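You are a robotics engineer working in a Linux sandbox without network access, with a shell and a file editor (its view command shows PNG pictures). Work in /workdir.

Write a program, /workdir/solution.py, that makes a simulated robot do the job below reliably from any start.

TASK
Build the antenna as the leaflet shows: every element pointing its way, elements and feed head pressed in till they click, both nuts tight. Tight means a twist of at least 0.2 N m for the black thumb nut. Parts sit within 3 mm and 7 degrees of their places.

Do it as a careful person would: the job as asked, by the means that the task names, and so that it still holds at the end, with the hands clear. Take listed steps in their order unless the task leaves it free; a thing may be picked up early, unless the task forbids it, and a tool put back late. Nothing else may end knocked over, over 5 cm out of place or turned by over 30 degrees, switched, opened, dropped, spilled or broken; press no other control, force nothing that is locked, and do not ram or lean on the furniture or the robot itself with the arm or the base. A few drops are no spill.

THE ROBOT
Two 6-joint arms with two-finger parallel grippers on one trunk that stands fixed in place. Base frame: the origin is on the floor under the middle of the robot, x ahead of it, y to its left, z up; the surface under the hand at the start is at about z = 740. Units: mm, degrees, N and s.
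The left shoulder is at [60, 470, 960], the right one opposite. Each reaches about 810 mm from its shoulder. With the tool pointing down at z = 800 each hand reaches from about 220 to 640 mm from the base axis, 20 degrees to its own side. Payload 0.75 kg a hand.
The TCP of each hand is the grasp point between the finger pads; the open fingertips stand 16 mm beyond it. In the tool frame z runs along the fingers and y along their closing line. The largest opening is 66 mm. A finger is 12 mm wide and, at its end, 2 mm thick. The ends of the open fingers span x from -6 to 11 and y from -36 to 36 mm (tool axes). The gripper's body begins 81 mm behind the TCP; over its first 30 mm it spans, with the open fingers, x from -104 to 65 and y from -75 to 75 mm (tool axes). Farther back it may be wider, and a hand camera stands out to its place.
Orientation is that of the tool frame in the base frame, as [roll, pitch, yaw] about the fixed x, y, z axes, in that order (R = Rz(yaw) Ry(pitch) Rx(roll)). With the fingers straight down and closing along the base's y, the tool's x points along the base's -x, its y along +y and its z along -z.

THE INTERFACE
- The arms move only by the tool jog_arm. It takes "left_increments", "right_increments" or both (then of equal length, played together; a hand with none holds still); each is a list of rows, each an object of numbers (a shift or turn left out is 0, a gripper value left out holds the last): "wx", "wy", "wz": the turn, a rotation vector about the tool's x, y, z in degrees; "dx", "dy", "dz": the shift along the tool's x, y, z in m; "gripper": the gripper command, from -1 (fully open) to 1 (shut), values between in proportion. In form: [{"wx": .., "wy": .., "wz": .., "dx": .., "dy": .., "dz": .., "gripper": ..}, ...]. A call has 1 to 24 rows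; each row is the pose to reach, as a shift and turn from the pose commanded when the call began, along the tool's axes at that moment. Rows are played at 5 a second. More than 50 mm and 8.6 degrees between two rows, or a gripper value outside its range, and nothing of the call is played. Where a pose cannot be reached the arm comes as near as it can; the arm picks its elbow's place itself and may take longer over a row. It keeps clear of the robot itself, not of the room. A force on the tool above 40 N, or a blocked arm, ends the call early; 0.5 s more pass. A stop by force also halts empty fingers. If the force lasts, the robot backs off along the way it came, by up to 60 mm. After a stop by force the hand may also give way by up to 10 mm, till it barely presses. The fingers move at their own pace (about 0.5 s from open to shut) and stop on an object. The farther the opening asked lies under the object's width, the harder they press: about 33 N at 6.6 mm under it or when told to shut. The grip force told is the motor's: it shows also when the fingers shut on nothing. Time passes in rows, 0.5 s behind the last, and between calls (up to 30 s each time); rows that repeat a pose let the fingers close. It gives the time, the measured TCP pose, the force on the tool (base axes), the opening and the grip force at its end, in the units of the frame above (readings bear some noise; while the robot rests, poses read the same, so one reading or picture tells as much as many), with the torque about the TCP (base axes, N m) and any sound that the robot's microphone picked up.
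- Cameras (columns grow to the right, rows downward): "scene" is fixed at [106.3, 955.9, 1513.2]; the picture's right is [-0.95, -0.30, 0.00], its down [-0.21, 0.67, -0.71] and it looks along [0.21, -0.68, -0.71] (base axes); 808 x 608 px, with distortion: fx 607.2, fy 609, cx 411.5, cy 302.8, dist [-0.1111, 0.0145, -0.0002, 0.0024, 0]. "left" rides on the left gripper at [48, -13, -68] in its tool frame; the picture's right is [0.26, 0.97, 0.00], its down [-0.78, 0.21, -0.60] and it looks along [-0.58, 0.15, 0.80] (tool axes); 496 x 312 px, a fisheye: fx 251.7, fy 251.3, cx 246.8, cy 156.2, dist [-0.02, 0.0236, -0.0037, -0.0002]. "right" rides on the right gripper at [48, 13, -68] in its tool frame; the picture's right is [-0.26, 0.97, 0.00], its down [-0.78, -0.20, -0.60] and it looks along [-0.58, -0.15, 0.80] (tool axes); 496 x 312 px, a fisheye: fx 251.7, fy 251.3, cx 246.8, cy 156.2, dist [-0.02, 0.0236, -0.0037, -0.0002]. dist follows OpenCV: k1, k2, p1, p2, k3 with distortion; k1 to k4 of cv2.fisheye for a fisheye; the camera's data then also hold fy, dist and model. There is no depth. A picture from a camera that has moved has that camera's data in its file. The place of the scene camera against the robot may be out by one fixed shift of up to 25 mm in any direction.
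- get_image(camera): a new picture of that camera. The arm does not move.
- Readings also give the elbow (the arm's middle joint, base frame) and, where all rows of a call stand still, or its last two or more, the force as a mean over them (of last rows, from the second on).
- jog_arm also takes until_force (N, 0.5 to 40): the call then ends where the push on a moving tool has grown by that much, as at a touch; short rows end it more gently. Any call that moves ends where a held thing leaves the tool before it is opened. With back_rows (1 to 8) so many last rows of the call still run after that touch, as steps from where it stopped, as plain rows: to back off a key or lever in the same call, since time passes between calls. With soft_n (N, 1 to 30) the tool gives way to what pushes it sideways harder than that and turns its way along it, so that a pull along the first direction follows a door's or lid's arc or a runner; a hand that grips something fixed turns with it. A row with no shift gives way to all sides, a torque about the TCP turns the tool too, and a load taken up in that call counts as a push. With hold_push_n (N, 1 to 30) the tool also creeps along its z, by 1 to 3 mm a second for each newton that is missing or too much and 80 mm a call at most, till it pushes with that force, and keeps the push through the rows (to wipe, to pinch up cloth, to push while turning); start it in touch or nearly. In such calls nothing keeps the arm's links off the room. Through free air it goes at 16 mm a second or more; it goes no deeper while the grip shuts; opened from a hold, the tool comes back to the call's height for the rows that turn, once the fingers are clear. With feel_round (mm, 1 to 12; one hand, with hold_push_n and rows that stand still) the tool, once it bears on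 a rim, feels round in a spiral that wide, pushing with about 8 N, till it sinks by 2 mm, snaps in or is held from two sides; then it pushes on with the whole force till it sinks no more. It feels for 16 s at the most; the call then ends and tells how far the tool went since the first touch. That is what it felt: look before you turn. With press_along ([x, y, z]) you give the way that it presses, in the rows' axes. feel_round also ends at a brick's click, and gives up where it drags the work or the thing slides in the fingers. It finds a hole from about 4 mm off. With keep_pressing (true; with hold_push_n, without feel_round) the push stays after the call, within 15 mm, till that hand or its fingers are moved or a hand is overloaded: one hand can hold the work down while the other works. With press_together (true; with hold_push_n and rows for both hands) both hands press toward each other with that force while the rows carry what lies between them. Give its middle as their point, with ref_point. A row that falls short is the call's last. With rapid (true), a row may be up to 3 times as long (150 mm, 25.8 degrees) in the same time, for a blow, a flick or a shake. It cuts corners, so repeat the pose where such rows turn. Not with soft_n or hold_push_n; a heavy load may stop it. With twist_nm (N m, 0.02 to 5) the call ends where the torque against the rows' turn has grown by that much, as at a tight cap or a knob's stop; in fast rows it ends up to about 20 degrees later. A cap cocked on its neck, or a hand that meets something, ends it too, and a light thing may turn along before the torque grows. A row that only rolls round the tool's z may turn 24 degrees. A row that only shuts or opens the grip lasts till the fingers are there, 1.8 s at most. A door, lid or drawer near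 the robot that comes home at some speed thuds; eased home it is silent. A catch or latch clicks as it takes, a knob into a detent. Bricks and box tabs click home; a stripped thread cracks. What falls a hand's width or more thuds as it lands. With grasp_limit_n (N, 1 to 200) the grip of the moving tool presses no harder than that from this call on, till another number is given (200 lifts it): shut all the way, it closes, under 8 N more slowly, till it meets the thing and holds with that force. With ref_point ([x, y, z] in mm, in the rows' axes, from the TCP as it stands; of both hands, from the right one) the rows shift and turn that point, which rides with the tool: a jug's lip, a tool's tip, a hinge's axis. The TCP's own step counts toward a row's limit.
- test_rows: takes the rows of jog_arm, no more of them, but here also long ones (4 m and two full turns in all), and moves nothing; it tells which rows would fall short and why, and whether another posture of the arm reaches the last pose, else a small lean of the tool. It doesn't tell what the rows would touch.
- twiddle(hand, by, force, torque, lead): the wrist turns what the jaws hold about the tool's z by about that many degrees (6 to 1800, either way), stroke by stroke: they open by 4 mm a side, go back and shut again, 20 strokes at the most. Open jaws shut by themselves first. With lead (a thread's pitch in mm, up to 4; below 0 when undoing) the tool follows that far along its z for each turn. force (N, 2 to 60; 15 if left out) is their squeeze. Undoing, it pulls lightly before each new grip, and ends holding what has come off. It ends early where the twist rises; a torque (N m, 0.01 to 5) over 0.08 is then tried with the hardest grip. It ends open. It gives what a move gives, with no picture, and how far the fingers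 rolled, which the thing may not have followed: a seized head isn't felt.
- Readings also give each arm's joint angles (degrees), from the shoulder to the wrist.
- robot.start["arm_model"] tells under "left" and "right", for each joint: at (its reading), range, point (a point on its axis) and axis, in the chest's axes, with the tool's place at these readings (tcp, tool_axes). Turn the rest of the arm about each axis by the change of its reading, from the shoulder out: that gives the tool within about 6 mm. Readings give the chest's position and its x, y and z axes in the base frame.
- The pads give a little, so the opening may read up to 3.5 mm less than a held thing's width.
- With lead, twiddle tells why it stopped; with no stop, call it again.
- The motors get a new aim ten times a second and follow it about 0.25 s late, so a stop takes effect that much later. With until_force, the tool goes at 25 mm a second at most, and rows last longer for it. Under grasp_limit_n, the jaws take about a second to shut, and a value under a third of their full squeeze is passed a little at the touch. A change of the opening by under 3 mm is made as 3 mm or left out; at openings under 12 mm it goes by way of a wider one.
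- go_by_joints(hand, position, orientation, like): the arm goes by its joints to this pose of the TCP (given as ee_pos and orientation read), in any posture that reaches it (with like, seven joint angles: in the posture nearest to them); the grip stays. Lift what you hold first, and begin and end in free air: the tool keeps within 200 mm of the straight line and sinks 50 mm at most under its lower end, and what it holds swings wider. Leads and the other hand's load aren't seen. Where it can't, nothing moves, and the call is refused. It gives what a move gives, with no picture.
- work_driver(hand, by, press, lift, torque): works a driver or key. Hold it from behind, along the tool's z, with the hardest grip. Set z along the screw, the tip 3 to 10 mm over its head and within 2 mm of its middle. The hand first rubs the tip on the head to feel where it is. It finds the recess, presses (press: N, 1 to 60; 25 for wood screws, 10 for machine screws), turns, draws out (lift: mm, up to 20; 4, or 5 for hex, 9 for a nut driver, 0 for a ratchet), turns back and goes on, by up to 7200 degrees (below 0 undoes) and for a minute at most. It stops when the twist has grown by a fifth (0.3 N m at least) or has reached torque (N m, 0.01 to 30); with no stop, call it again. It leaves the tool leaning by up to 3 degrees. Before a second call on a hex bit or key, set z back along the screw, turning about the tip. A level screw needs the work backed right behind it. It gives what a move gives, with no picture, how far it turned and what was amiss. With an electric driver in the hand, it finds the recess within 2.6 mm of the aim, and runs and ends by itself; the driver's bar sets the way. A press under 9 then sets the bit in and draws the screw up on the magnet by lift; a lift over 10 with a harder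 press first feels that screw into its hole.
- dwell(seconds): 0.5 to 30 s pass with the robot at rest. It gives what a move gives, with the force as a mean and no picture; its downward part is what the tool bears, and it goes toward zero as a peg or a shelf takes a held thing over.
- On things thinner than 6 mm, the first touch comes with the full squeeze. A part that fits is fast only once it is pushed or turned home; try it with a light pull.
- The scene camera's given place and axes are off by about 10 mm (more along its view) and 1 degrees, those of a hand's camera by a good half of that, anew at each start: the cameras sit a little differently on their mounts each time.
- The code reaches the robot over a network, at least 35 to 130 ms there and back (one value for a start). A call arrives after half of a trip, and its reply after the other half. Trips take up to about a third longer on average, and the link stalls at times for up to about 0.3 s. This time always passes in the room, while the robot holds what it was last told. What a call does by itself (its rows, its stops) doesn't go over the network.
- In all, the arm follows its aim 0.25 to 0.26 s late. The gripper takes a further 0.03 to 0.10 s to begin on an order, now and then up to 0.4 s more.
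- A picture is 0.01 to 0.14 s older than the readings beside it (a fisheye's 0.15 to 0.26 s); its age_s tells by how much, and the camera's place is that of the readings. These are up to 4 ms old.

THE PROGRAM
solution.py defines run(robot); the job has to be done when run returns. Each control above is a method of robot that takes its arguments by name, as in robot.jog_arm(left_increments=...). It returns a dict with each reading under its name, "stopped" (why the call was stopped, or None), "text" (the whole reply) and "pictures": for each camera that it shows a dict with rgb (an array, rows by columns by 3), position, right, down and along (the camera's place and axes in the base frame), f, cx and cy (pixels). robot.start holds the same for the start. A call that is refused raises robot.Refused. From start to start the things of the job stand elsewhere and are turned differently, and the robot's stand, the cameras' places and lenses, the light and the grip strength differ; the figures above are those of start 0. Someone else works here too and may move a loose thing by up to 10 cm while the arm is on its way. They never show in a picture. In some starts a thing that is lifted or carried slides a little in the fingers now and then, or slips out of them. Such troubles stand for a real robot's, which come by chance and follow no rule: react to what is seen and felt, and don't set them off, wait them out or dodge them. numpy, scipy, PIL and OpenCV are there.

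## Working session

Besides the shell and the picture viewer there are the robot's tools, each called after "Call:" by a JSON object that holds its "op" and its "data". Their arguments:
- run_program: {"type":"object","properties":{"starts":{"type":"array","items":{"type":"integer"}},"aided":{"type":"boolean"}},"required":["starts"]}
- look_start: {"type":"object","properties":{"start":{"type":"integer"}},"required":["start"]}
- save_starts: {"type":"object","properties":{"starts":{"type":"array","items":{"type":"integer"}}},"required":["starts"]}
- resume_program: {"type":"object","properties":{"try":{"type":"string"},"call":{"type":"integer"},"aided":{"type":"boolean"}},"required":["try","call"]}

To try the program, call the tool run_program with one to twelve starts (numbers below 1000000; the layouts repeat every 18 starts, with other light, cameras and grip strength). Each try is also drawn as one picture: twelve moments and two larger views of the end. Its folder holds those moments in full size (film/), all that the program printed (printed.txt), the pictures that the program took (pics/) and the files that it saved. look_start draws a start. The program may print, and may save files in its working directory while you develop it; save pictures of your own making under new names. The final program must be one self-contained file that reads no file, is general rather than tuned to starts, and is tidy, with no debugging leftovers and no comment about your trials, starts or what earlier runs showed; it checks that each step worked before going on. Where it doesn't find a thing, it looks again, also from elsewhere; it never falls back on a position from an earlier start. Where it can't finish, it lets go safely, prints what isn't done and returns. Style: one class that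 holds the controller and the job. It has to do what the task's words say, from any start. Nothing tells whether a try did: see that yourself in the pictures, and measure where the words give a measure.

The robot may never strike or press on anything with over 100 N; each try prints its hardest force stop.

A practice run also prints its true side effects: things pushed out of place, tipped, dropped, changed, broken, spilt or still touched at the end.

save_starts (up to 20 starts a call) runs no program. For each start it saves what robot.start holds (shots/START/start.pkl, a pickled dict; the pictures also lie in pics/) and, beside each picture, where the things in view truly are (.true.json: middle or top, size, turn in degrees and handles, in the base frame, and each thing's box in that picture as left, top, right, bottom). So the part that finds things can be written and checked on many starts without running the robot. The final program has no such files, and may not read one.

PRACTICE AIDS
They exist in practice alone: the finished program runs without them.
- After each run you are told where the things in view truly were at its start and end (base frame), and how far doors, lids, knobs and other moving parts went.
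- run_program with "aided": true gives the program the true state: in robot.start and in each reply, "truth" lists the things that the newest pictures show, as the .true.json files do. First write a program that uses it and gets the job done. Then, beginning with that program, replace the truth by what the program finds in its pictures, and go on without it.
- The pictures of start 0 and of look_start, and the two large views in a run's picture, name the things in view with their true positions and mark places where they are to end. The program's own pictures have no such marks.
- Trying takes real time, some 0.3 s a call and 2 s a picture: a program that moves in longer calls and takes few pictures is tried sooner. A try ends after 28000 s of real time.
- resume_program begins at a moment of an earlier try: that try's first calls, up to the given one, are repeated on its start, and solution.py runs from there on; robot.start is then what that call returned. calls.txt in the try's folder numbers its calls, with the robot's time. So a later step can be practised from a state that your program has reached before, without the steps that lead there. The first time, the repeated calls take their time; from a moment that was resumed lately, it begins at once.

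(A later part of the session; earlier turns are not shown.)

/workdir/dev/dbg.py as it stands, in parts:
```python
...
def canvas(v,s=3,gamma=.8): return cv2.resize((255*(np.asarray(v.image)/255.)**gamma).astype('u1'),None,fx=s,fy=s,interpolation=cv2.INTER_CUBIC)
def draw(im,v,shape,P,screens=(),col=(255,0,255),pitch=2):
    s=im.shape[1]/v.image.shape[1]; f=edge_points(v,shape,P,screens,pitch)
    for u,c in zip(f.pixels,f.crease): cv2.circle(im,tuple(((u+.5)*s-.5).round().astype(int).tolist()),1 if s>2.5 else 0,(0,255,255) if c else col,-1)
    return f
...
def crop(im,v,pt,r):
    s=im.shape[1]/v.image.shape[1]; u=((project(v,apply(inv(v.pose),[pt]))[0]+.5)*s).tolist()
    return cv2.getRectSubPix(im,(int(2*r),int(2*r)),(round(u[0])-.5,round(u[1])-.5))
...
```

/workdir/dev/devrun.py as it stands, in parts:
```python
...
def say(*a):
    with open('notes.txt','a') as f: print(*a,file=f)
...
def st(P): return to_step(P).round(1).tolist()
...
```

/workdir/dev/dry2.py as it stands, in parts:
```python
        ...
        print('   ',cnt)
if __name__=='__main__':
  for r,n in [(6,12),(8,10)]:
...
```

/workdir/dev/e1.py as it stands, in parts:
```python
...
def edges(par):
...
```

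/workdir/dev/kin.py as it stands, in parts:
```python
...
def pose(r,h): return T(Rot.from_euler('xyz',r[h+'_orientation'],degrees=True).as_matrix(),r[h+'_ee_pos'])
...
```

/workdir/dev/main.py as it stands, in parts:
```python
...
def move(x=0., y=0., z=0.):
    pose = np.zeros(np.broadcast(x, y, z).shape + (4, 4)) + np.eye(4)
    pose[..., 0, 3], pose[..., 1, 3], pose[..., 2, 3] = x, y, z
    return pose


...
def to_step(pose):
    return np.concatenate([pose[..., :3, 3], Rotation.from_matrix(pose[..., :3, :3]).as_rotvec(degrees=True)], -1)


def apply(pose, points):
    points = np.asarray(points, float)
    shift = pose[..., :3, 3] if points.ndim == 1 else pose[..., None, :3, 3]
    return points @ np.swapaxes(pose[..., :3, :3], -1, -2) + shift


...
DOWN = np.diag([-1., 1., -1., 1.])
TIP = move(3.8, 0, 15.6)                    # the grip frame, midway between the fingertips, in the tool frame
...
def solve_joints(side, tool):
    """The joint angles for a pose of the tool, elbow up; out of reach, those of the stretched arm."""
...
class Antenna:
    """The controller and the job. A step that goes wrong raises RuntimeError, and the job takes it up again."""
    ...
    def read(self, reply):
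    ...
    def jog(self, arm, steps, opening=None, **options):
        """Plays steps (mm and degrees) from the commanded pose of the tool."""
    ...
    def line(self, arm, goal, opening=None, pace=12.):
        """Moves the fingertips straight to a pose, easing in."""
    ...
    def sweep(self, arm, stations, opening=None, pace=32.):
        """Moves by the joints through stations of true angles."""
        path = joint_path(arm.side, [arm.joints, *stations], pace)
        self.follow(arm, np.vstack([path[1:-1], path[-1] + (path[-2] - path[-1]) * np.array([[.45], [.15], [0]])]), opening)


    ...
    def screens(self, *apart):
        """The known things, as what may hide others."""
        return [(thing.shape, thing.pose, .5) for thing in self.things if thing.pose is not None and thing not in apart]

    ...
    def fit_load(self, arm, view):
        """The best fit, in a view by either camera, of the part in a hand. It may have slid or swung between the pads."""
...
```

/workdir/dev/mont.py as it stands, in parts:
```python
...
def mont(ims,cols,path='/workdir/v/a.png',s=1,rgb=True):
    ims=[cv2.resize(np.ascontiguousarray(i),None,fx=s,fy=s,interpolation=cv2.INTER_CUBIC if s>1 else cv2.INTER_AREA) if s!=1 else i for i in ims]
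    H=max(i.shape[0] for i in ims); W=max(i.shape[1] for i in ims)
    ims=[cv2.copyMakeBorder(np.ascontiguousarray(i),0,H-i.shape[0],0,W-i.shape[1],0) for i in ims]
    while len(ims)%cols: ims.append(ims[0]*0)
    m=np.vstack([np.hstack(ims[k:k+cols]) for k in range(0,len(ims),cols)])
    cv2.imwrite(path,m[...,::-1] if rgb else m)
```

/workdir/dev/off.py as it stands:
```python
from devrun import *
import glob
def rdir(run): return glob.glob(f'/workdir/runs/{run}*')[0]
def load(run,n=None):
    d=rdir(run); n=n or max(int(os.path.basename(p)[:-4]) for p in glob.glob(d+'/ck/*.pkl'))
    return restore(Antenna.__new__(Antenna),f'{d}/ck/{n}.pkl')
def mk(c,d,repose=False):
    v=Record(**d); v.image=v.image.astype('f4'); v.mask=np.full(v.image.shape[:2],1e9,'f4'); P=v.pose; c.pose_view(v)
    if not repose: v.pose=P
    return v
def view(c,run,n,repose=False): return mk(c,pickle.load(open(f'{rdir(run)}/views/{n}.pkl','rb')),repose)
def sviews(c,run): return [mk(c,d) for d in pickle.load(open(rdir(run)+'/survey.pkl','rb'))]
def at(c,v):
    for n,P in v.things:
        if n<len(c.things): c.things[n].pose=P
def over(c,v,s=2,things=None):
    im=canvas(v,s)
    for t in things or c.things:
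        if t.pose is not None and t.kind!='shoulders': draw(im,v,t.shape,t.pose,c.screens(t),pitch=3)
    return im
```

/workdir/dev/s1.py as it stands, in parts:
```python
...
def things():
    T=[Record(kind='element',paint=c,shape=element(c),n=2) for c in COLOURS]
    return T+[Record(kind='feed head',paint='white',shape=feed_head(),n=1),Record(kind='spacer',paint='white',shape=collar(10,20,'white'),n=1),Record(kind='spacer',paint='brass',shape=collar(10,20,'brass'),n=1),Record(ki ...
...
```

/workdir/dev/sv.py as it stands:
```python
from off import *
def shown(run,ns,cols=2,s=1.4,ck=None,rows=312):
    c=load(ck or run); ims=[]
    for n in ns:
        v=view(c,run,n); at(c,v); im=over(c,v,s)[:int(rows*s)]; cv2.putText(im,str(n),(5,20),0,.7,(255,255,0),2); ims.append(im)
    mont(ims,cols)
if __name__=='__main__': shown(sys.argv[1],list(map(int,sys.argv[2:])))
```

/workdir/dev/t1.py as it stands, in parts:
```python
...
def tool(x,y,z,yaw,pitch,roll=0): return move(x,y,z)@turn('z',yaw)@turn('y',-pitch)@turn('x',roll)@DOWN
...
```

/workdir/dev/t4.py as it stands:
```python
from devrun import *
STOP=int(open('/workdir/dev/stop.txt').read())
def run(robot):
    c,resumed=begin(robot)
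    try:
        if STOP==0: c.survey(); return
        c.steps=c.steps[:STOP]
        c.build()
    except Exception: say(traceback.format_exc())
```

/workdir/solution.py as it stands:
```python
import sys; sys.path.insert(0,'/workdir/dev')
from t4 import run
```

```bash
cd /workdir; sed -n '3,14p;62,100p' runs/030_start0/notes.txt | grep -v trace | cut -c1-210; echo ......; sed -n '194,217p' runs/030_start0/notes.txt | cut -c1-260
```

```text
  relocate blue element10 [564.6, 291.3, 750.4, -90.0, 4.5, 140.9]
  v31 confirm True [0.3, -0.3, 0.3, -0.0, -0.5, 0.4] head 0.1 flat 0.93/116 free 0.93 last 0.93/116
  v32 confirm True [0.3, -0.4, -0.3, 0.0, 0.3, -1.4] head 1.7 flat 0.89/264 free 0.88 last 0.89/146
  #113 grip left 6.4 moved [-0.6, -0.1, 0.0, 0.0, 0.0, 0.0]
  relocated True [355.9, 445.3, 749.5, -90.3, 3.4, -67.8]
  relocate purple element13 [596.6, 47.6, 749.7, -90.0, 4.3, -87.5]
  v33 confirm True [-0.6, -0.4, -0.7, -0.1, -0.9, 1.2] head -0.0 flat 0.87/94 free 0.87 last 0.87/94
  v34 confirm True [-0.1, 0.2, -0.2, 0.0, -0.1, -0.2] head 0.0 flat 0.82/203 free 0.85 last 0.82/109
  #131 grip left 30.0 moved [0.7, -0.3, 0.5, 0.3, 0.1, 0.1]
  relocated True [325.8, 590.1, 749.6, -89.6, 4.7, -89.9]
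 #139 route red element2 23.8 l w8 p[31.0, 5.0, -0.0] z[0.0, 1.0, -0.0] y[0.0, -0.0, -1.0] r w8 p[50.8, -1.4, 5.4] z[-0.5, -0.22, 0.84] y[0.0, -1.0, -0.3] l w18 p[0.0, 0.0, 0.0] z[-0.5, 0.0, -0.87] y[0.0, 1.0, 
  v35 confirm True [-0.8, 0.9, 0.7, -0.0, 0.2, -0.2] head -0.1 flat 0.94/91 free 0.94 last 0.94/91
 #299 route yellow element6 8.8 r w8 p[70.3, 7.5, -2.0] z[-0.0, 0.97, -0.26] y[0.0, -0.3, -1.0] l w18 p[0.0, 0.0, -3.0] z[0.0, 0.0, -1.0] y[0.0, -1.0, 0.0] 
  v54 load True [0.2, 0.6, 0.4, -4.1, -0.2, -0.6] sc 0.61/76 n4
  #309 grip left 17.1 moved [0.0, 1.2, 0.8, -0.3, 0.3, 0.2]
 #313 route yellow element6 0.4 l w18 p[-0.4, -0.0, -2.5] z[-0.0, -0.0, -1.0] y[0.0, -1.0, 0.0] 
  v55 load True [0.3, -0.2, 0.3, 0.0, 0.0, 0.0] sc 0.48/24 n7
   site [-0.1, -0.0, 0.1, 0.2, -0.2, 0.1] sc 0.84/445
  v56 load True [0.1, -0.0, 0.0, -0.0, -0.0, 0.0] sc 0.43/25 n7
   site [-0.1, 0.0, 0.1, 0.2, -0.1, 0.1] sc 0.85/423
   settle False 6 [1.  0.4 0.6] [-0.1, 0.1, 0.2]
   #333 jog_arm hold_p=28 feel_r=3 the left went: [2.3, -1.5, -0.2]
   press [1.1, 0.5, 17.0, -0.1, 0.1, 0.2] -> [4.4, -1.9, 0.6, -0.4, -0.7, -0.4] False 16.8
   #336 jog_arm hold_p=30 
   press [2.9, -1.6, 0.6, -0.3, -0.3, 0.2] -> [3.8, -1.6, -1.3, -0.5, -0.8, 0.5] False 16.9
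   #339 jog_arm hold_p=30 
   press [3.6, -1.5, -1.9, -0.6, 2.0, 0.2] -> [3.7, -1.5, -2.4, -0.7, 2.1, 0.3] False 16.9
   #341 jog_arm stopped in row 2 (left hand): the force on the tool passed its limit at 41 N (the readings are from after the stop)
!! the left arm was stopped: stopped in row 2 (left hand): the force on the tool passed its limit at 41 N (the readings are from after the stop); the commanded pose is now the measured one
 #342 route yellow element6 0.6 l w18 p[-0.7, 0.2, -2.8] z[-0.0, -0.0, -1.0] y[-0.0, -1.0, 0.0] 
  v58 load False [-90.3, -163.1, 114.4, -1.2, -172.4, 47.3] sc 0.60/61 n35
!! the yellow element has shifted in the left hand
 #351 route yellow element6 17.6 l w18 p[1.6, -0.3, 7.6] z[-0.03, 0.01, 1.0] y[0.0, 1.0, -0.0] r w8 p[38.8, -5.6, 0.0] z[-0.5, -0.87, 0.0] y[0.0, 0.0, 1.0] l w18 p[0.0, 0.0, -3.0] z[0.0, 0.0, -1.0] y[0.0, 1.0, 
  v59 load True [1.9, 0.1, -0.1, 0.4, -2.3, -0.0] sc 0.80/123 n4
  #364 grip right 6.6 moved [0.3, -0.1, -0.4, -0.0, 0.1, -0.1]
 #368 route yellow element6 8.0 r w8 p[39.8, -4.6, 0.0] z[-0.5, -0.87, 0.0] y[0.0, 0.0, 1.0] l w18 p[0.0, 0.0, -3.0] z[0.0, 0.0, -1.0] y[0.0, 1.0, 0.0] 
  v60 load True [-0.7, -1.0, 0.4, -1.7, 0.9, -0.2] sc 0.80/127 n4
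  #378 grip left 16.9 moved [0.4, 0.9, 0.1, -0.1, -0.1, 0.1]
 #381 route yellow element6 0.7 l w18 p[-0.5, 0.0, -2.9] z[-0.01, 0.0, -1.0] y[0.0, 1.0, 0.0] 
  v61 load True [0.2, 0.1, -0.1, -0.1, -0.0, 0.5] sc 0.74/35 n1
   site [-0.3, 0.2, 0.3, 0.2, -0.1, 0.1] sc 0.82/459
  v62 load True [-0.1, -0.0, 0.1, -0.0, 0.0, -0.0] sc 0.75/35 n1
   site [-0.2, 0.5, 0.1, 0.2, -0.1, 0.1] sc 0.81/456
   #395 jog_arm hold_p=28 feel_r=3 the left went: [0.1, 0.1, -13.9] | heard: snap | stopped in row 5 (left hand): sank
   press [-0.1, 0.5, 15.7, 0.1, 0.2, -0.0] -> [0.9, -0.2, -1.6, -0.7, -1.2, 0.1] True 16.8
  v63 inspect [-0.4, 0.3, 0.2, 0.1, -0.4, -0.1] sc 0.76/144
== ck 400 step 2 yellow element t=877 real=1014 cpu=98 view=63
 #400 route green element9 11.0 r w8 p[52.2, 6.7, -0.0] z[-0.26, 0.97, -0.0] y[0.0, 0.0, 1.0] l w18 p[0.0, 0.0, -3.0] z[0.0, 0.0, -1.0] y[0.0, 1.0, 0.0] 
  v64 confirm True [-0.5, -0.3, 0.7, 3.3, -1.9, 6.6] head 0.2 flat 0.89/117 free 0.88 last 0.89/117
......
 #682 route white spacer15 0.9 l w20 p[0.0, 0.0, -4.0] z[0.0, 0.0, -1.0] y[0.5, 0.9, 0.0] 
  v99 confirm True [0.1, 0.3, 0.4, 0.0, -0.0, -0.2] head 0.1 flat 0.87/38 free 0.90 last 0.87/38
  v100 confirm True [-0.1, 0.2, 0.4, 0.0, -0.0, -0.2] head 0.6 flat 0.89/77 free 0.91 last 0.91/39
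  #693 grip left 18.2 moved [0.2, 0.0, 0.1, -0.0, 0.1, 0.0]
 #694 route white spacer15 1.1 l w20 p[0.5, -0.3, -4.6] z[0.0, -0.0, -1.0] y[0.5, 0.9, 0.0] 
  v101 load True [0.0, 0.1, 0.4, -0.1, -0.3, -0.0] sc 0.96/54 n1
   site [0.0, -0.1, 0.0, 0.0, -0.0, 0.1] sc 0.75/36
  v102 load True [-0.0, 0.0, 0.1, 0.0, -0.0, 0.0] sc 0.96/54 n1
   site [0.2, -0.6, -0.0, 0.1, -0.1, 0.1] sc 0.75/31
   #708 jog_arm hold_p=9 feel_r=3 the left went: [-0.3, -0.1, -10.7] | stopped in row 5 (left hand): sank
   press [0.2, -0.1, 60.8, 0.2, 0.3, 134.9] -> [0.1, -0.3, 40.9, -0.7, 0.6, 134.9] False 18.2
   #711 jog_arm hold_p=9 feel_r=3 the left went: [-0.4, -0.1, -1.1]
   press [-0.5, 0.8, 40.5, -0.2, -0.1, 134.9] -> [0.1, -0.0, -0.9, -2.0, 0.6, 135.3] False 18.2
!! the left arm was stopped: it fell short
 #714 route white spacer15 2.1 l w20 p[0.0, 0.0, -4.0] z[0.0, 0.0, -1.0] y[-0.5, 0.9, 0.0] 
  v103 confirm True [0.3, -0.3, 1.4, 0.3, -1.6, 0.0] head 70.5 flat 0.96/27 free 0.97 last 0.96/27
  v104 confirm True [-0.0, 0.3, -0.4, 0.0, -0.0, 0.1] head 70.0 flat 0.94/35 free 0.95 last 0.93/20
  #727 grip left 18.8 moved [0.1, 0.2, 0.3, -0.1, -0.0, -0.1]
   #729 jog_arm stopped in row 4 (left hand): the force on the tool passed its limit at 40 N (the readings are from after the stop)
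!! the left arm was stopped: stopped in row 4 (left hand): the force on the tool passed its limit at 40 N (the readings are from after the stop); the commanded pose is now the measured one
 #730 route white spacer15 13.1 l w20 p[0.0, 0.0, -3.6] z[0.0, 0.0, -1.0] y[-0.5, 0.9, 0.0] r w20 p[-0.2, 0.4, 0.9] z[-0.25, 0.43, 0.87] y[0.9, 0.5, -0.0] 
   #731 jog_arm stopped in row 6 (left hand): the held thing left the tool
!! the left arm was stopped: stopped in row 6 (left hand): the held thing left the tool; the commanded pose is now the measured one
!! the white spacer slipped out of the left hand
```

```bash
cd /workdir; sed -n '52,62p' runs/030_start0/notes.txt | grep -v trace | cut -c1-250; grep -n "^71[0-4]\b" runs/030_start0/calls.txt | cut -c1-420; sed -n '163,175p' runs/030_start3/notes.txt | grep -v trace| cut -c1-200; head -c 600 runs/030_start0/calls.txt; cd dev; python3 sv.py 030_start0 49 50 52 54 55 58
```

```text
  v49 confirm True [0.2, -0.2, 0.5, -0.0, 0.3, 0.1] head 0.6 flat 0.92/130 free 0.92 last 0.92/130
  v50 confirm True [-0.1, -0.6, -0.1, 0.0, -0.2, 0.1] head 1.2 flat 0.89/245 free 0.89 last 0.89/114
  #266 grip left 6.4 moved [2.8, -0.7, -0.0, 0.1, 0.8, -0.1]
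 #267 route yellow element6 18.8 l w8 p[30.7, 3.1, 0.8] z[-0.25, 0.94, 0.25] y[0.0, -0.3, 1.0] r w8 p[70.0, -7.7, 2.1] z[0.0, -0.97, 0.26] y[0.0, 0.3, 1.0] l w18 p[0.0, 0.0, -3.0] z[0.0, 0.0, -1.0] y[0.0, -1.0, 0.0] 
  v51 load False [0.0, 2.1, -0.3, -86.7, 2.4, -0.3] sc 0.75/139 n4
 #273 route yellow element6 18.9 l w8 p[30.6, -1.8, 2.0] z[-0.28, -0.19, 0.94] y[-0.0, -1.0, -0.2] r w8 p[70.0, 7.7, -2.1] z[0.0, 0.97, -0.26] y[0.0, 0.3, 1.0] l w18 p[0.0, 0.0, -3.0] z[0.0, 0.0, -1.0] y[0.0, -1.0, 0.0] 
  v52 load False [0.5, -0.6, -1.9, -93.6, 0.5, -1.5] sc 0.77/89 n4
 #281 route yellow element6 19.7 l w8 p[30.1, -3.5, -0.8] z[-0.27, -0.93, -0.25] y[0.0, 0.3, -1.0] r w8 p[70.0, 7.7, -2.1] z[0.0, 0.97, -0.26] y[0.0, -0.3, -1.0] l w18 p[0.0, 0.0, -3.0] z[0.0, 0.0, -1.0] y[0.0, -1.0, 0.0] 
  v53 load True [-0.9, -2.0, 0.1, 2.8, -1.2, 1.6] sc 0.68/154 n4
  #295 grip right 6.2 moved [0.7, 0.5, 0.2, -0.1, 0.1, 0.0]
 #299 route yellow element6 8.8 r w8 p[70.3, 7.5, -2.0] z[-0.0, 0.97, -0.26] y[0.0, -0.3, -1.0] l w18 p[0.0, 0.0, -3.0] z[0.0, 0.0, -1.0] y[0.0, -1.0, 0.0] 
710:710 1524.2 s jog_arm
711:711 1544.2 s jog_arm
712:712 1545.6 s jog_arm
713:713 1547.3 s jog_arm
714:714 1548.9 s jog_arm
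   press [0.5, -0.7, -3.3, -0.0, 2.7, 0.2] -> [1.9, 7.0, -5.0, 1.4, 4.5, -0.0] False 17.1
   #618 jog_arm hold_p=30 stopped in row 4 (left hand): the force on the tool passed its limit at 40 N (the readings are from after the stop)
   press [2.5, 7.5, -6.4, -0.1, -3.7, -1.8] -> [2.6, 7.6, -6.1, 0.4, -3.5, -0.9] False 16.8
   #621 jog_arm hold_p=30 
   press [0.4, -0.4, -1.8, 1.6, 5.7, 0.0] -> [-4.9, 4.2, -1.6, 2.7, 8.1, -0.6] False 16.8
   #624 jog_arm hold_p=30 
   press [-5.3, 4.6, -4.5, -0.3, -5.6, -0.7] -> [-5.9, 4.8, -4.5, -0.1, -5.2, -0.2] False 16.8
!! the left arm was stopped: it fell short
!! the left arm was stopped: it fell short
 #626 route purple element13 3.1 l w18 p[5.4, -0.2, -0.0] z[-0.65, 0.01, -0.76] y[0.0, 1.0, -0.0] 
  v90 load False [9.0, -0.3, 14.8, 1.4, 55.0, -0.6] sc 0.74/81 n7
!! the purple element has shifted in the left hand
 #629 route purple element13 21.4 l w18 p[10.1, -0.2, -11.5] z[0.25, -0.01, -0.97] y[0.0, 1.0, -0.0] r w8 p[54.0, -7.7, 2.1] z[0.0, -0.97, 0.26] y[0.0, -0.3, -1.0] l w18 p[0.0, 0.0, 0.0] z[-0.5, 0.0, 
1 7.9 s jog_arm
2 9.7 s jog_arm
3 10.8 s dwell
4 11.0 s get_image
5 13.3 s jog_arm
6 14.4 s dwell
7 14.6 s get_image
8 16.9 s jog_arm
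9 18.0 s dwell
10 18.2 s get_image
11 20.4 s jog_arm
12 21.6 s dwell
13 21.7 s get_image
14 25.4 s jog_arm
15 26.5 s dwell
16 26.6 s get_image
17 32.1 s jog_arm
18 35.1 s jog_arm
19 36.2 s dwell
20 36.4 s get_image
21 40.9 s jog_arm
22 42.0 s dwell
23 42.1 s get_image
24 45.4 s jog_arm
25 46.5 s dwell
26 46.6 s get_image
27 49.1 s jog_arm
28 50.2 s dwell
29 50.3 s get_image
30 55.9 s jog_arm
31 61.3 s jog_arm
32 63.6 s jog_arm
33 64.7 s dwell
34 64.8 s get_image
```

View /workdir/v/a.png

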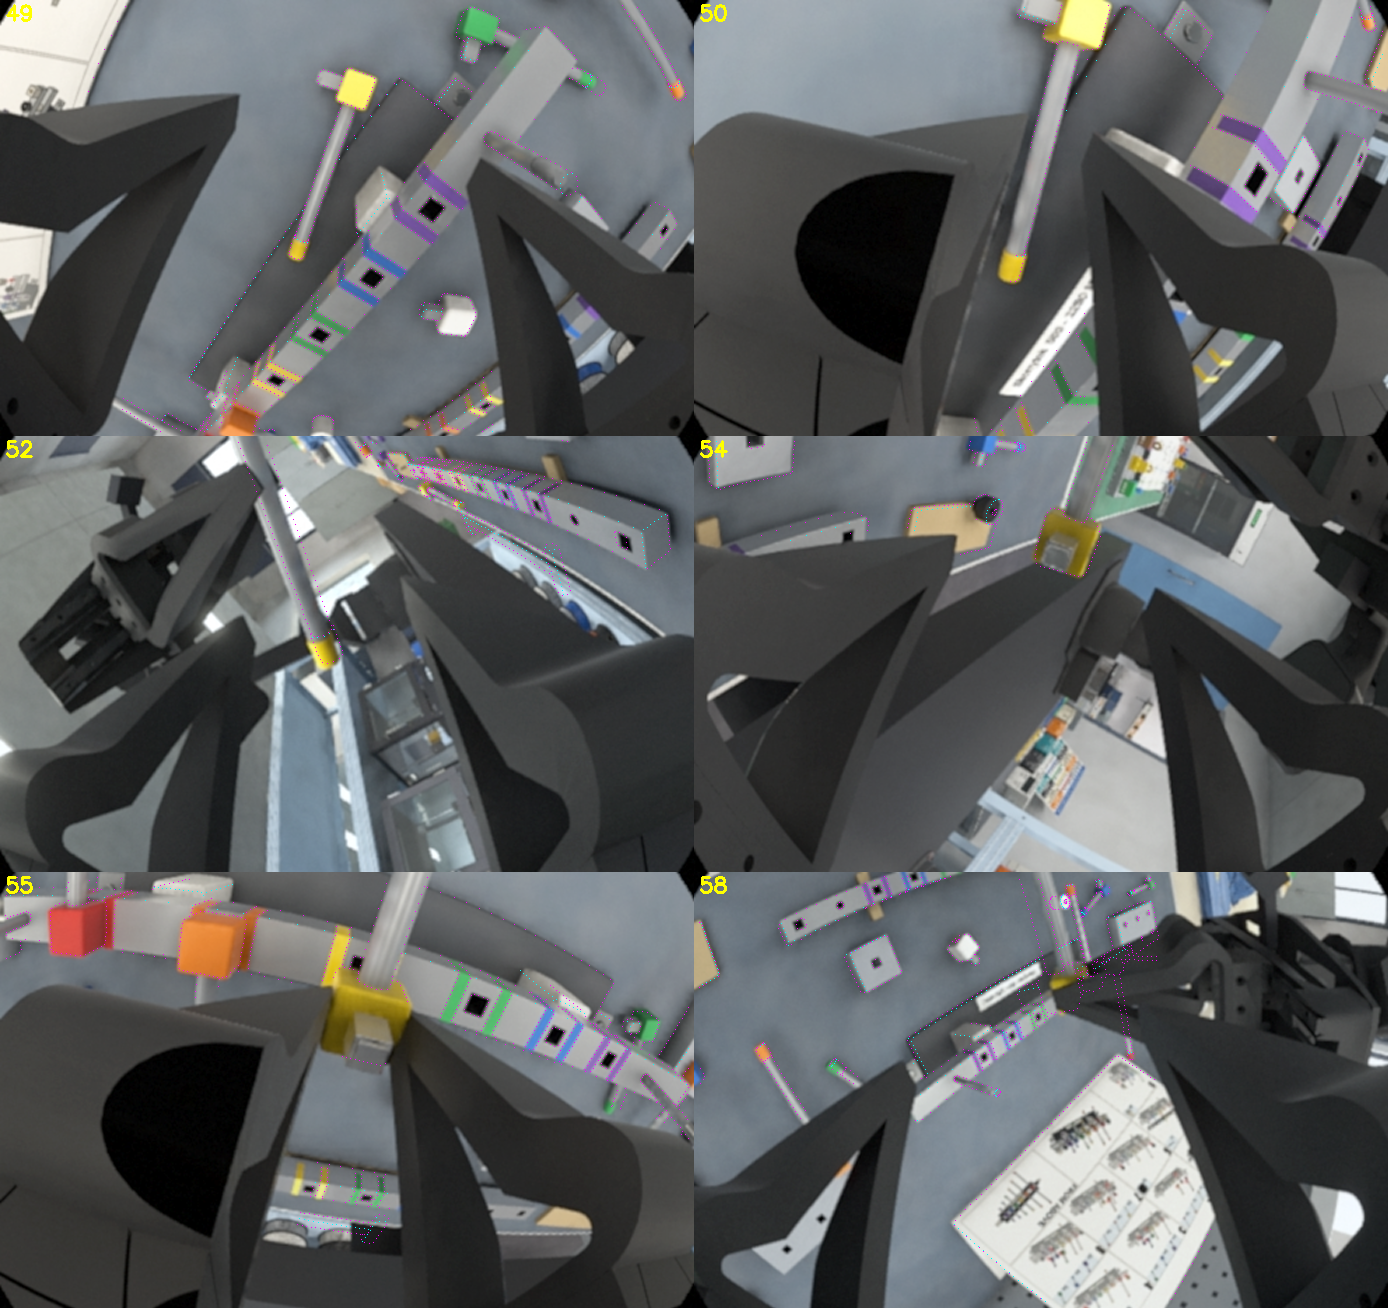

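```bash
cd /workdir/dev; cat > t7.py <<'EOF'
from devrun import *
def run(robot):
    c=Antenna(robot); a=c.arms[0]
    def rep(tag,r=None):
        r=r or c.reply; say(tag,'t%.1f'%r['t'],np.round(r['left_ee_pos'],1),np.round(r['left_contact_force'],1),(r['stopped'] or '')[:70],'CMD' if 'commanded' in r['text'] else '')
    def down():
        c.line(a,move(340,450,765)@DOWN,0); c.line(a,move(340,450,750)@DOWN,0); rep('over')
    def up():
        for k in range(5): c.jog(a,[to_step(inv(a.tool)@move(z=10)@a.tool)]*2); rep('   up10')
        a.lead=np.zeros(6)
    c.sweep(a,[solve_joints(1,move(340,450,850)@DOWN@inv(TIP))],0)
    along=lambda: (-a.tool[2,:3]).tolist()
    down(); c.jog(a,np.zeros((10,6)),hold_push_n=25,press_along=along()); rep('push25'); c.read(robot.dwell(seconds=1)); rep('dwell'); up()
    down(); c.jog(a,np.zeros((5,6)),hold_push_n=25,feel_round=3,press_along=along()); rep('feel25'); c.read(robot.dwell(seconds=1)); rep('dwell'); up()
    down(); c.jog(a,np.zeros((10,6)),hold_push_n=25,press_along=along()); rep('push25')
    c.jog(a,[to_step(inv(a.tool)@move(z=-z)@a.tool) for z in (2,4,6,8)],until_force=.5); rep('resync'); up()
    down(); c.jog(a,np.zeros((10,6)),hold_push_n=25,press_along=along()); rep('push25')
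    c.jog(a,np.zeros((10,6)),hold_push_n=2,press_along=along()); rep('push2'); up()
EOF
cd ..; sed -i 's/from t4/from t7/' solution.py
```

```text
(no output)
```

Call:
{"op": "run_program", "data": {"starts": [0]}}

```text
start 0: the program ran to its end; ended at 69 s after 37 calls; force stops 3, the hardest at 56 N; side effects: none; picture: runs/031_start0/film.png
truly, at the start (base frame, mm): upper boom middle [268.0, 174.0, 758.0], turned -90.0 degrees; red antenna element middle [568.0, 428.0, 747.0], turned 74.0 degrees; red antenna element middle [595.0, -278.0, 747.0], turned -4.0 degrees; orange antenna element middle [579.0, 236.0, 747.0], turned 180.0 degrees; orange antenna element middle [404.0, -77.0, 761.0], turned 89.0 degrees; yellow antenna element middle [206.0, 367.0, 747.0], turned -98.0 degrees; yellow antenna element middle [494.0, 118.0, 752.0], turned -75.0 degrees; green antenna element middle [369.0, 593.0, 747.0], turned -87.0 degrees; green antenna element middle [431.0, -7.0, 747.0], turned -158.0 degrees; blue antenna element middle [543.0, 315.0, 747.0], turned 141.0 degrees; blue antenna element middle [315.0, -173.0, 747.0], turned -91.0 degrees; purple antenna element middle [248.0, 598.0, 748.0], turned -170.0 degrees; purple antenna element middle [589.0, 21.0, 748.0], turned -87.0 degrees; brass spacer middle [258.0, 646.0, 750.0], turned -179.0 degrees; white spacer middle [352.0, 327.0, 750.0], turned 5.0 degrees; black thumb nut middle [260.0, -161.0, 756.0], turned 130.0 degrees
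truly, at the end (base frame, mm): upper boom middle [268.0, 174.0, 758.0], turned -90.0 degrees; red antenna element middle [568.0, 428.0, 747.0], turned 74.0 degrees; red antenna element middle [595.0, -278.0, 747.0], turned -4.0 degrees; orange antenna element middle [579.0, 236.0, 747.0], turned 180.0 degrees; orange antenna element middle [404.0, -77.0, 761.0], turned 89.0 degrees; yellow antenna element middle [206.0, 367.0, 747.0], turned -98.0 degrees; yellow antenna element middle [494.0, 118.0, 752.0], turned -75.0 degrees; green antenna element middle [369.0, 593.0, 747.0], turned -87.0 degrees; green antenna element middle [431.0, -7.0, 747.0], turned -158.0 degrees; blue antenna element middle [543.0, 315.0, 747.0], turned 141.0 degrees; blue antenna element middle [315.0, -173.0, 747.0], turned -91.0 degrees; purple antenna element middle [248.0, 598.0, 748.0], turned -170.0 degrees; purple antenna element middle [589.0, 21.0, 748.0], turned -87.0 degrees; brass spacer middle [258.0, 646.0, 750.0], turned -179.0 degrees; white spacer middle [352.0, 327.0, 750.0], turned 5.0 degrees; black thumb nut middle [260.0, -161.0, 756.0], turned 130.0 degrees
```

```bash
cd /workdir; cat runs/031_start0/notes.txt; sed -i 's/from t7/from t4/' solution.py
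```

```text
over t10.2 [341.9 449.5 764.5] [ 1.2 -1.   3.3]  
push25 t11.8 [341.8 449.  756. ] [ 1.5 -1.5  5.1] stopped in row 5 (left hand): the force on the tool passed its limit a CMD
dwell t13.4 [341.8 448.9 756. ] [-2.5 -1.7  2.6]  
   up10 t14.4 [338.3 449.8 758.7] [ 2.4  0.3 -4.6]  
   up10 t15.5 [339.2 449.8 769.9] [ 2.7 -0.5 -5.6]  
   up10 t16.5 [338.2 450.  779. ] [ 1.  -0.5 -4.3]  
   up10 t17.5 [336.8 450.3 788.4] [-0.1  0.1 -5. ]  
   up10 t18.6 [336.  450.3 798.1] [-0.9  0.8 -4.4]  
over t21.4 [343.9 450.  765.9] [ 2.2 -0.2  3.4]  
feel25 t39.3 [344.5 449.2 755.7] [-0.1 -3.4 16.1]  
dwell t40.9 [344.5 449.2 755.7] [-0.6 -3.  15.7]  
   up10 t41.9 [339.  450.3 756.3] [ 3.2  0.4 -4.9]  
   up10 t43.0 [338.7 450.4 766.2] [ 3.3 -0.8 -5.4]  
   up10 t44.0 [337.8 450.3 775.4] [ 1.1 -1.2 -5. ]  
   up10 t45.1 [337.4 450.5 784.9] [ 1.4 -1.3 -4.1]  
   up10 t46.1 [335.4 450.7 794.6] [ 0.8 -1.1 -5.5]  
over t48.8 [344.7 450.5 765.7] [ 1.8 -1.1  2.5]  
push25 t50.3 [344.5 450.8 755.8] [-1.2 -0.4  5.3] stopped in row 5 (left hand): the force on the tool passed its limit a CMD
resync t51.3 [344.5 450.6 755.9] [-2.3 -0.1  4.1] stopped in row 2 (left hand): the force on the tool changed by as much CMD
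   up10 t52.4 [341.9 450.7 760.5] [ 2.7 -0.3 -4.8]  
   up10 t53.4 [341.5 450.5 770.2] [ 1.3  0.3 -5.4]  
   up10 t54.4 [340.1 450.6 778.3] [ 0.3 -1.  -4.8]  
   up10 t55.5 [339.4 450.3 788. ] [-0.9 -0.7 -4.9]  
   up10 t56.5 [338.7 450.4 798.7] [-0.3  0.  -4.7]  
over t59.4 [344.4 450.2 765.7] [1.4 0.3 1.5]  
push25 t61.0 [344.2 450.4 755.6] [-1.9 -0.4  5.3] stopped in row 5 (left hand): the force on the tool passed its limit a CMD
push2 t63.6 [344.2 450.3 755.6] [-2.4 -0.8  6.3]  
   up10 t64.6 [341.3 450.8 758. ] [ 2.3 -0.2 -5.1]  
   up10 t65.7 [341.1 450.5 768.1] [ 1.8 -0.2 -4.8]  
   up10 t66.7 [340.4 450.7 778.4] [ 1.2 -0.6 -5. ]  
   up10 t67.8 [339.2 451.  787.6] [ 0.  -1.1 -4.6]  
   up10 t68.8 [338.4 451.1 797.6] [ 0.3 -0.6 -5.1]  
```

```bash
cd /workdir; f(){ sed -n "$2" runs/030_start$1/notes.txt | grep -v "trace\| site " | sed 's/ p\[[^]]*\]//g; s/ y\[[^]]*\]//g; s/(the readings.*//' | cut -c1-150; echo ....; }; f 3 '62,90p;149,163p;198,214p'; f 1 '3,14p'
```

```text
 #289 route yellow element7 22.4 l w8 z[0.0, 0.97, 0.26] r w8 z[0.0, -0.97, 0.26] l w18 z[0.0, 0.0, -1.0] 
  v51 confirm True [0.4, 0.8, 0.1, 0.0, 0.3, 0.0] head 0.1 flat 0.81/118 free 0.82 last 0.81/118
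  v52 confirm True [0.2, 0.7, -0.0, -0.0, -0.0, -0.3] head -0.2 flat 0.86/287 free 0.86 last 0.90/169
  #299 grip left 6.6 moved [-0.1, 0.6, 0.0, -0.2, 0.0, 0.0]
 #300 route yellow element7 18.4 l w8 z[-0.0, 0.97, 0.26] r w8 z[0.0, -0.97, 0.26] l w18 z[0.0, 0.0, -1.0] 
  v53 load False [0.7, 0.3, 0.1, 90.2, -0.2, -0.4] sc 0.70/86 n4
 #305 route yellow element7 17.3 l w8 z[-0.01, 0.26, -0.97] r w8 z[0.0, -0.97, 0.26] l w18 z[0.0, 0.0, -1.0] 
  v54 load False [-0.4, -0.1, -0.3, -90.5, 0.1, 0.1] sc 0.83/90 n4
 #312 route yellow element7 18.3 l w8 z[-0.01, 0.96, 0.26] r w8 z[0.0, -0.97, 0.26] l w18 z[0.0, 0.0, -1.0] 
  v55 load False [0.2, -0.2, -0.4, 90.5, 0.1, 0.2] sc 0.76/91 n4
 #319 route yellow element7 17.3 l w8 z[-0.0, 0.25, -0.97] r w8 z[0.0, -0.97, 0.26] l w18 z[0.0, 0.0, -1.0] 
  v56 load True [-0.3, 0.3, 0.2, -1.2, -0.1, -0.0] sc 0.84/92 n4
  #333 grip right 6.6 moved [0.3, -0.9, -0.1, 0.2, 0.1, -0.4]
 #337 route yellow element7 8.1 r w8 z[-0.0, -0.97, 0.26] l w18 z[0.0, 0.0, -1.0] 
  v57 load False [-0.6, 0.1, 0.4, -88.9, -0.6, 1.1] sc 0.86/94 n4
 #343 route yellow element7 27.0 r w8 z[-0.02, -0.28, -0.96] l w8 z[0.0, -0.5, 0.87] r w8 z[0.0, 0.97, 0.26] l w18 z[0.0, 0.0, -1.0] 
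  v58 load True [-0.1, 0.4, -1.1, -1.0, -0.7, 0.2] sc 0.90/102 n4
  #355 grip left 6.6 moved [1.1, -0.1, 0.6, -0.1, 0.3, -0.1]
 #358 route yellow element7 17.1 l w8 z[-0.0, -0.5, 0.87] r w8 z[0.0, 0.97, 0.26] l w18 z[0.0, 0.0, -1.0] 
  v59 load False [-0.3, 0.1, 1.0, -88.8, 0.1, 0.5] sc 0.79/85 n4
 #364 route yellow element7 19.1 l w8 z[-0.01, -0.88, -0.48] r w8 z[-0.5, -0.22, 0.84] l w18 z[0.0, 0.0, -1.0] 
  v60 load False [-0.2, 0.5, -0.6, 87.8, 0.1, 0.2] sc 0.85/109 n4
 #370 route yellow element7 17.1 l w8 z[-0.01, -0.51, 0.86] r w8 z[0.0, 0.97, 0.26] l w18 z[0.0, 0.0, -1.0] 
  v61 load False [-0.4, 0.3, 0.5, 91.1, -0.2, 0.1] sc 0.80/85 n4
 #376 route yellow element7 17.9 l w8 z[-0.01, 0.87, 0.5] r w8 z[0.0, -0.97, 0.26] l w18 z[0.0, 0.0, -1.0] 
  v62 load False [0.3, 0.1, 0.1, 90.1, -0.1, -0.4] sc 0.66/90 n4
 #383 route yellow element7 17.8 l w8 z[-0.02, 0.5, -0.87] r w8 z[0.0, -0.97, 0.26] l w18 z[0.0, 0.0, -1.0] 
  v63 load False [-0.4, 0.1, 0.5, 89.0, 0.5, -0.1] sc 0.83/91 n4
!! the yellow element cannot be brought to its place
 #580 route purple element13 17.1 l w18 z[-0.5, 0.0, -0.87] ASKEW
  v86 confirm True [0.3, -0.0, 0.0, 0.1, 0.5, 0.5] head 0.2 flat 0.86/86 free 0.91 last 0.86/86
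  v87 confirm True [-0.2, 0.0, 0.7, 0.0, 0.8, 0.1] head 0.8 flat 0.83/210 free 0.89 last 0.83/125
  #595 grip left 17.1 moved [-0.6, -0.3, -0.7, 0.1, -0.2, -0.0]
 #596 route purple element13 2.0 l w18 z[-0.5, 0.0, -0.86] 
  v88 load True [-5.4, 0.0, -0.6, -0.1, -10.1, 1.1] sc 0.56/67 n7
  v89 load True [-0.1, 0.0, 0.1, 0.0, 0.0, -0.0] sc 0.57/68 n1
   #609 jog_arm hold_p=28 feel_r=3 the left went: [-6.0, -0.9, -19.2] | stopped in row 5 (left hand): sank
   press [0.2, 0.1, 17.1, 0.3, -0.2, -0.1] -> [4.1, 0.2, -6.5, 0.3, 4.1, 0.6] False 16.8
   #612 jog_arm hold_p=30 stopped in row 5 (left hand): the force on the tool passed its limit at 46 N 
   press [3.4, -0.4, -5.8, -0.2, -0.7, 0.1] -> [1.2, 3.5, -4.3, 1.3, 0.7, 1.2] False 16.8
   #615 jog_arm hold_p=30 
   press [0.5, -0.7, -3.3, -0.0, 2.7, 0.2] -> [1.9, 7.0, -5.0, 1.4, 4.5, -0.0] False 17.1
 #697 route brass spacer14 2.7 l w20 z[0.0, 0.0, -1.0] 
  v100 confirm True [-1.3, 0.3, -0.1, -0.1, -0.3, 0.1] head -0.0 flat 0.90/38 free 0.91 last 0.91/38
  v101 confirm True [0.1, -0.0, 0.2, 0.0, -0.0, 0.1] head 0.2 flat 0.88/78 free 0.88 last 0.88/40
  #707 grip left 18.9 moved [0.2, 0.0, 0.1, -0.1, 0.0, 0.0]
 #710 route brass spacer14 0.3 l w20 z[-0.0, -0.0, -1.0] 
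   #711 jog_arm heard: pop | stopped in row 5 (left hand): the force on the tool passed its limit at 54 N 
!! the left arm was stopped: stopped in row 5 (left hand): the force on the tool passed its limit at 54 N 
 #712 route brass spacer14 0.3 l w20 z[-0.0, -0.0, -1.0] 
   #713 jog_arm heard: snap | stopped in row 3 (left hand): the held thing left the tool
!! the left arm was stopped: stopped in row 3 (left hand): the held thing left the tool; the commanded pose is now the measured one
!! the brass spacer slipped out of the left hand
  search brass spacer14 ...
  search brass spacer14 [462.8, 138.2, 757.5, 90.0, 0.0, 142.8]
 #766 route brass spacer14 70.0 
  relocate brass spacer14 [462.8, 138.2, 757.5, 90.0, 0.0, 142.8]
  relocated False [462.8, 138.2, 757.5, 90.0, 0.0, 142.8]
!! the brass spacer cannot be brought to its place
....
  relocate brass spacer14 [583.4, 425.8, 749.7, -0.0, -0.0, 0.1]
  v31 confirm True [-1.0, -0.2, 1.3, 0.9, 6.7, 0.0] head -0.1 flat 0.74/34 free 0.98 last 0.97/34
  v32 confirm True [1.1, -0.2, -1.1, -0.9, -6.7, -0.0] head -0.2 flat 0.84/76 free 0.85 last 0.94/42
  #114 grip left 18.7 moved [-0.2, 0.0, 0.1, 0.2, 0.1, -0.1]
  relocated True [318.6, 18.4, 750.1, -0.4, 0.0, -157.8]
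  relocate white spacer15 [567.1, 347.8, 749.8, 90.0, -0.0, 19.8]
  v33 confirm True [-1.6, 0.1, 0.5, -0.0, 0.9, -0.0] head -0.0 flat 0.40/48 free 0.40 last 0.40/48
  search white spacer15 ...
  search white spacer15 [563.4, 346.0, 750.2, -0.0, 0.0, -0.7]
  v35 confirm False [-2.5, 0.3, -0.1, -88.9, -16.8, -16.8] head 0.2 flat 0.00/0 free 0.84 last 0.85/78
!! the white spacer cannot be brought to its place
  relocate black nut17 [434.8, 91.3, 748.5, 0.0, 0.0, 0.2]
....
```

```bash
cd /workdir; f(){ sed -n "$2" runs/030_start$1/notes.txt | grep -v "trace" | sed 's/(the readings.*//' | cut -c1-170; echo ....; }; f 1 '239,259p'; f 6 '3,15p'; cd dev; cat > sv.py <<'EOF'
from off import *
def shown(items,cols=3,s=1.2):
    ims=[]; C={}
    for run,n in items:
        c=C.setdefault(run,None) or load(run); C[run]=c
        v=view(c,run,n); at(c,v); im=over(c,v,s); cv2.putText(im,f'{run[-2:]}:{n}',(5,20),0,.7,(255,255,0),2); ims.append(im)
    mont(ims,min(cols,len(ims)) if len(ims)!=4 else 2)
if __name__=='__main__':
    items=[]
    for a in sys.argv[1:]:
        if a.isdigit(): items.append((run,int(a)))
        else: run=a
    shown(items)
EOF
ls ../runs/030_start1/views | wc -l; grep -n "v12[0-9] " ../runs/030_start1/notes.txt | cut -c1-40 | tr '\n' ' '; python3 sv.py 030_start3 88 030_start1 33 35 124 127 128
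```

```text
 #905 route black nut18 14.6 r w25 p[0.2, 0.7, -0.7] z[0.18, 0.68, -0.71] y[-1.0, 0.3, 0.0] 
  v122 confirm True [1.3, 2.7, 0.7, 0.0, -0.0, -0.5] head 0.5 flat 0.76/46 free 0.74 last 0.76/46
  v123 confirm True [-0.3, -0.8, 0.3, 0.0, -0.0, -1.4] head 0.8 flat 0.72/98 free 0.72 last 0.70/52
   settle False 15 [ 0.4  0.2 -0.5] [0.1, 0.1, 0.1]
  #931 grip right 24.6 moved [1.3, 0.0, -0.2, -0.0, 0.3, 0.1]
 #932 route black nut18 8.2 r w25 p[0.3, 1.0, -1.2] z[0.18, 0.68, -0.71] y[-1.0, 0.3, 0.0] 
  v124 load False [2.2, 8.4, -0.1, 0.6, -0.2, 0.0] sc 0.62/41 n7
!! the black nut has shifted in the right hand
 #935 route black nut18 6.1 r w25 p[-1.9, -7.4, -1.0] z[0.18, 0.68, -0.71] y[-1.0, 0.3, 0.0] 
  v125 load True [0.1, 0.3, -0.0, 0.2, -0.1, 0.0] sc 0.60/41 n1
   site [-0.4, 0.4, 0.1, -0.1, 0.0, -0.0] sc 0.66/441
  v126 load True [0.0, 0.2, -0.1, 0.1, 0.0, 0.0] sc 0.63/41 n1
   site [-0.0, 0.4, -0.1, -0.1, -0.0, -0.1] sc 0.67/448
   settle True 11 [-0.4  0.  -0.4] [-0.2, 0.2, 0.3]
   #963 jog_arm hold_p=9 feel_r=3 the right went: [-2.0, -8.8, -11.0] | stopped in row 5 (right hand): sank
   press [-0.3, 0.0, 20.6, -0.2, 0.1, -14.7] -> [1.2, -6.0, 0.2, 1.5, -0.4, -14.6] False 24.2
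!! the black nut is not at its place
....
  relocate blue element10 [498.2, 130.6, 750.8, -90.0, -3.8, -109.7]
  v31 confirm True [-0.1, -1.5, -0.2, 0.0, -0.3, 2.3] head 3.1 flat 0.85/116 free 0.90 last 0.85/116
  v32 confirm True [-0.0, 0.2, 0.1, -0.0, 0.0, -0.1] head 2.9 flat 0.85/250 free 0.90 last 0.84/135
   settle True 10 [ 0.6  0.2 -0.5] [0.0, -0.2, -0.2]
  #122 grip left 6.9 moved [-0.6, -1.8, -1.1, 0.1, 0.2, -0.1]
!! the blue element cannot be brought to its place
  relocate blue element10 [492.1, 133.4, 788.0, -89.6, 3.2, -90.7]
  relocated False [492.1, 133.4, 788.0, -89.6, 3.2, -90.7]
  relocate orange element5 [556.3, 240.7, 749.8, -90.0, 2.1, -58.4]
  relocate blue element10 [492.1, 133.4, 788.0, -89.6, 3.2, -90.7]
  relocated False [492.1, 133.4, 788.0, -89.6, 3.2, -90.7]
....
487
231:  v120 inspect [-0.7, -0.3, -0.2, 0. 240:  v122 confirm True [1.3, 2.7, 0.7,  241:  v123 confirm True [-0.3, -0.8, 0.3 247:  v124 load False [2.2, 8.4, -0.1, 0 250:  v125 load True [0.1, 0.3, -0.0, 0. 252:  v126 load True [0.0, 0.2, -0.1, 0. 
```

View /workdir/v/a.png

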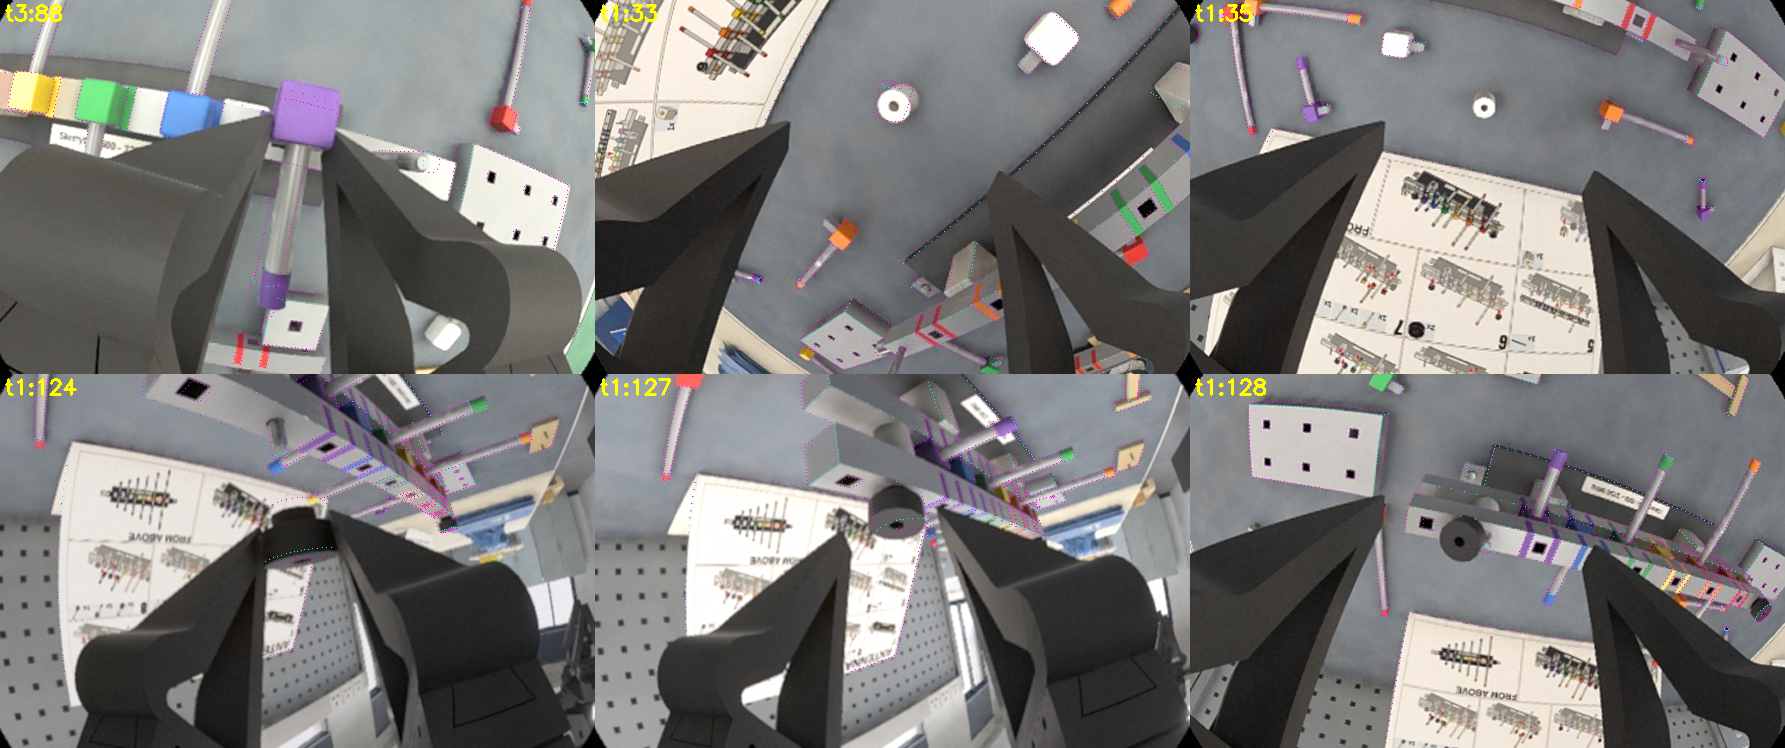

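```bash
cd /workdir/dev; cat > x.py <<'EOF'
from off import *
ims=[]
c=load('030_start3'); v=view(c,'030_start3',88); at(c,v); t=c.things[13]; a=c.arms[0]; a.pose,a.opening=v.arms[0]; a.load=t
sh=Record(**{**vars(t.shape),'edges':t.shape.edges[t.shape.edges[:,19]!=2]})
for shape,spread in ((sh,[2,.5,1.2,1,.7,1]),(t.shape,[2,.5,1.2,1,3,1])):
    r=fit([v],shape,t.pose,spread,c.screens(t),(8,5,3,2,1.5),about=a.pose); print(st(inv(t.pose)@r.pose),r.score,r.count)
r2=c.fit_load(a,v); print(st(inv(t.pose)@r2.pose),r2.score,r2.count)
for P in (t.pose,r.pose,r2.pose):
    im=canvas(v,3); draw(im,v,t.shape,P,col=(255,255,0)); ims.append(crop(im,v,apply(t.pose,(18,0,0)),290)[:,110:470])
top=np.hstack(ims); ims=[]
c=load('030_start1')
for n,k in ((124,18),(127,18),(123,18)):
    v=view(c,'030_start1',n); at(c,v); t=c.things[k]; P=t.pose if n!=127 else c.things[16].pose@move(0,-312,14)
    im=canvas(v,4,.5); draw(im,v,t.shape,P,col=(255,255,0),pitch=3); ims.append(crop(im,v,P[:3,3],180))
cv2.imwrite('/workdir/v/a.png',np.vstack([top,np.hstack(ims)])[...,::-1])
EOF
python3 x.py
```

```text
[-1.3, 0.3, 0.3, 0.1, -0.1, 2.9] 0.30808926226579697 63
[-1.3, 0.2, 0.4, 0.0, -2.1, 2.7] 0.4759071505513197 133
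[-5.4, 0.0, -0.6, -0.1, -10.1, 1.1] 0.5626103823777848 67
```

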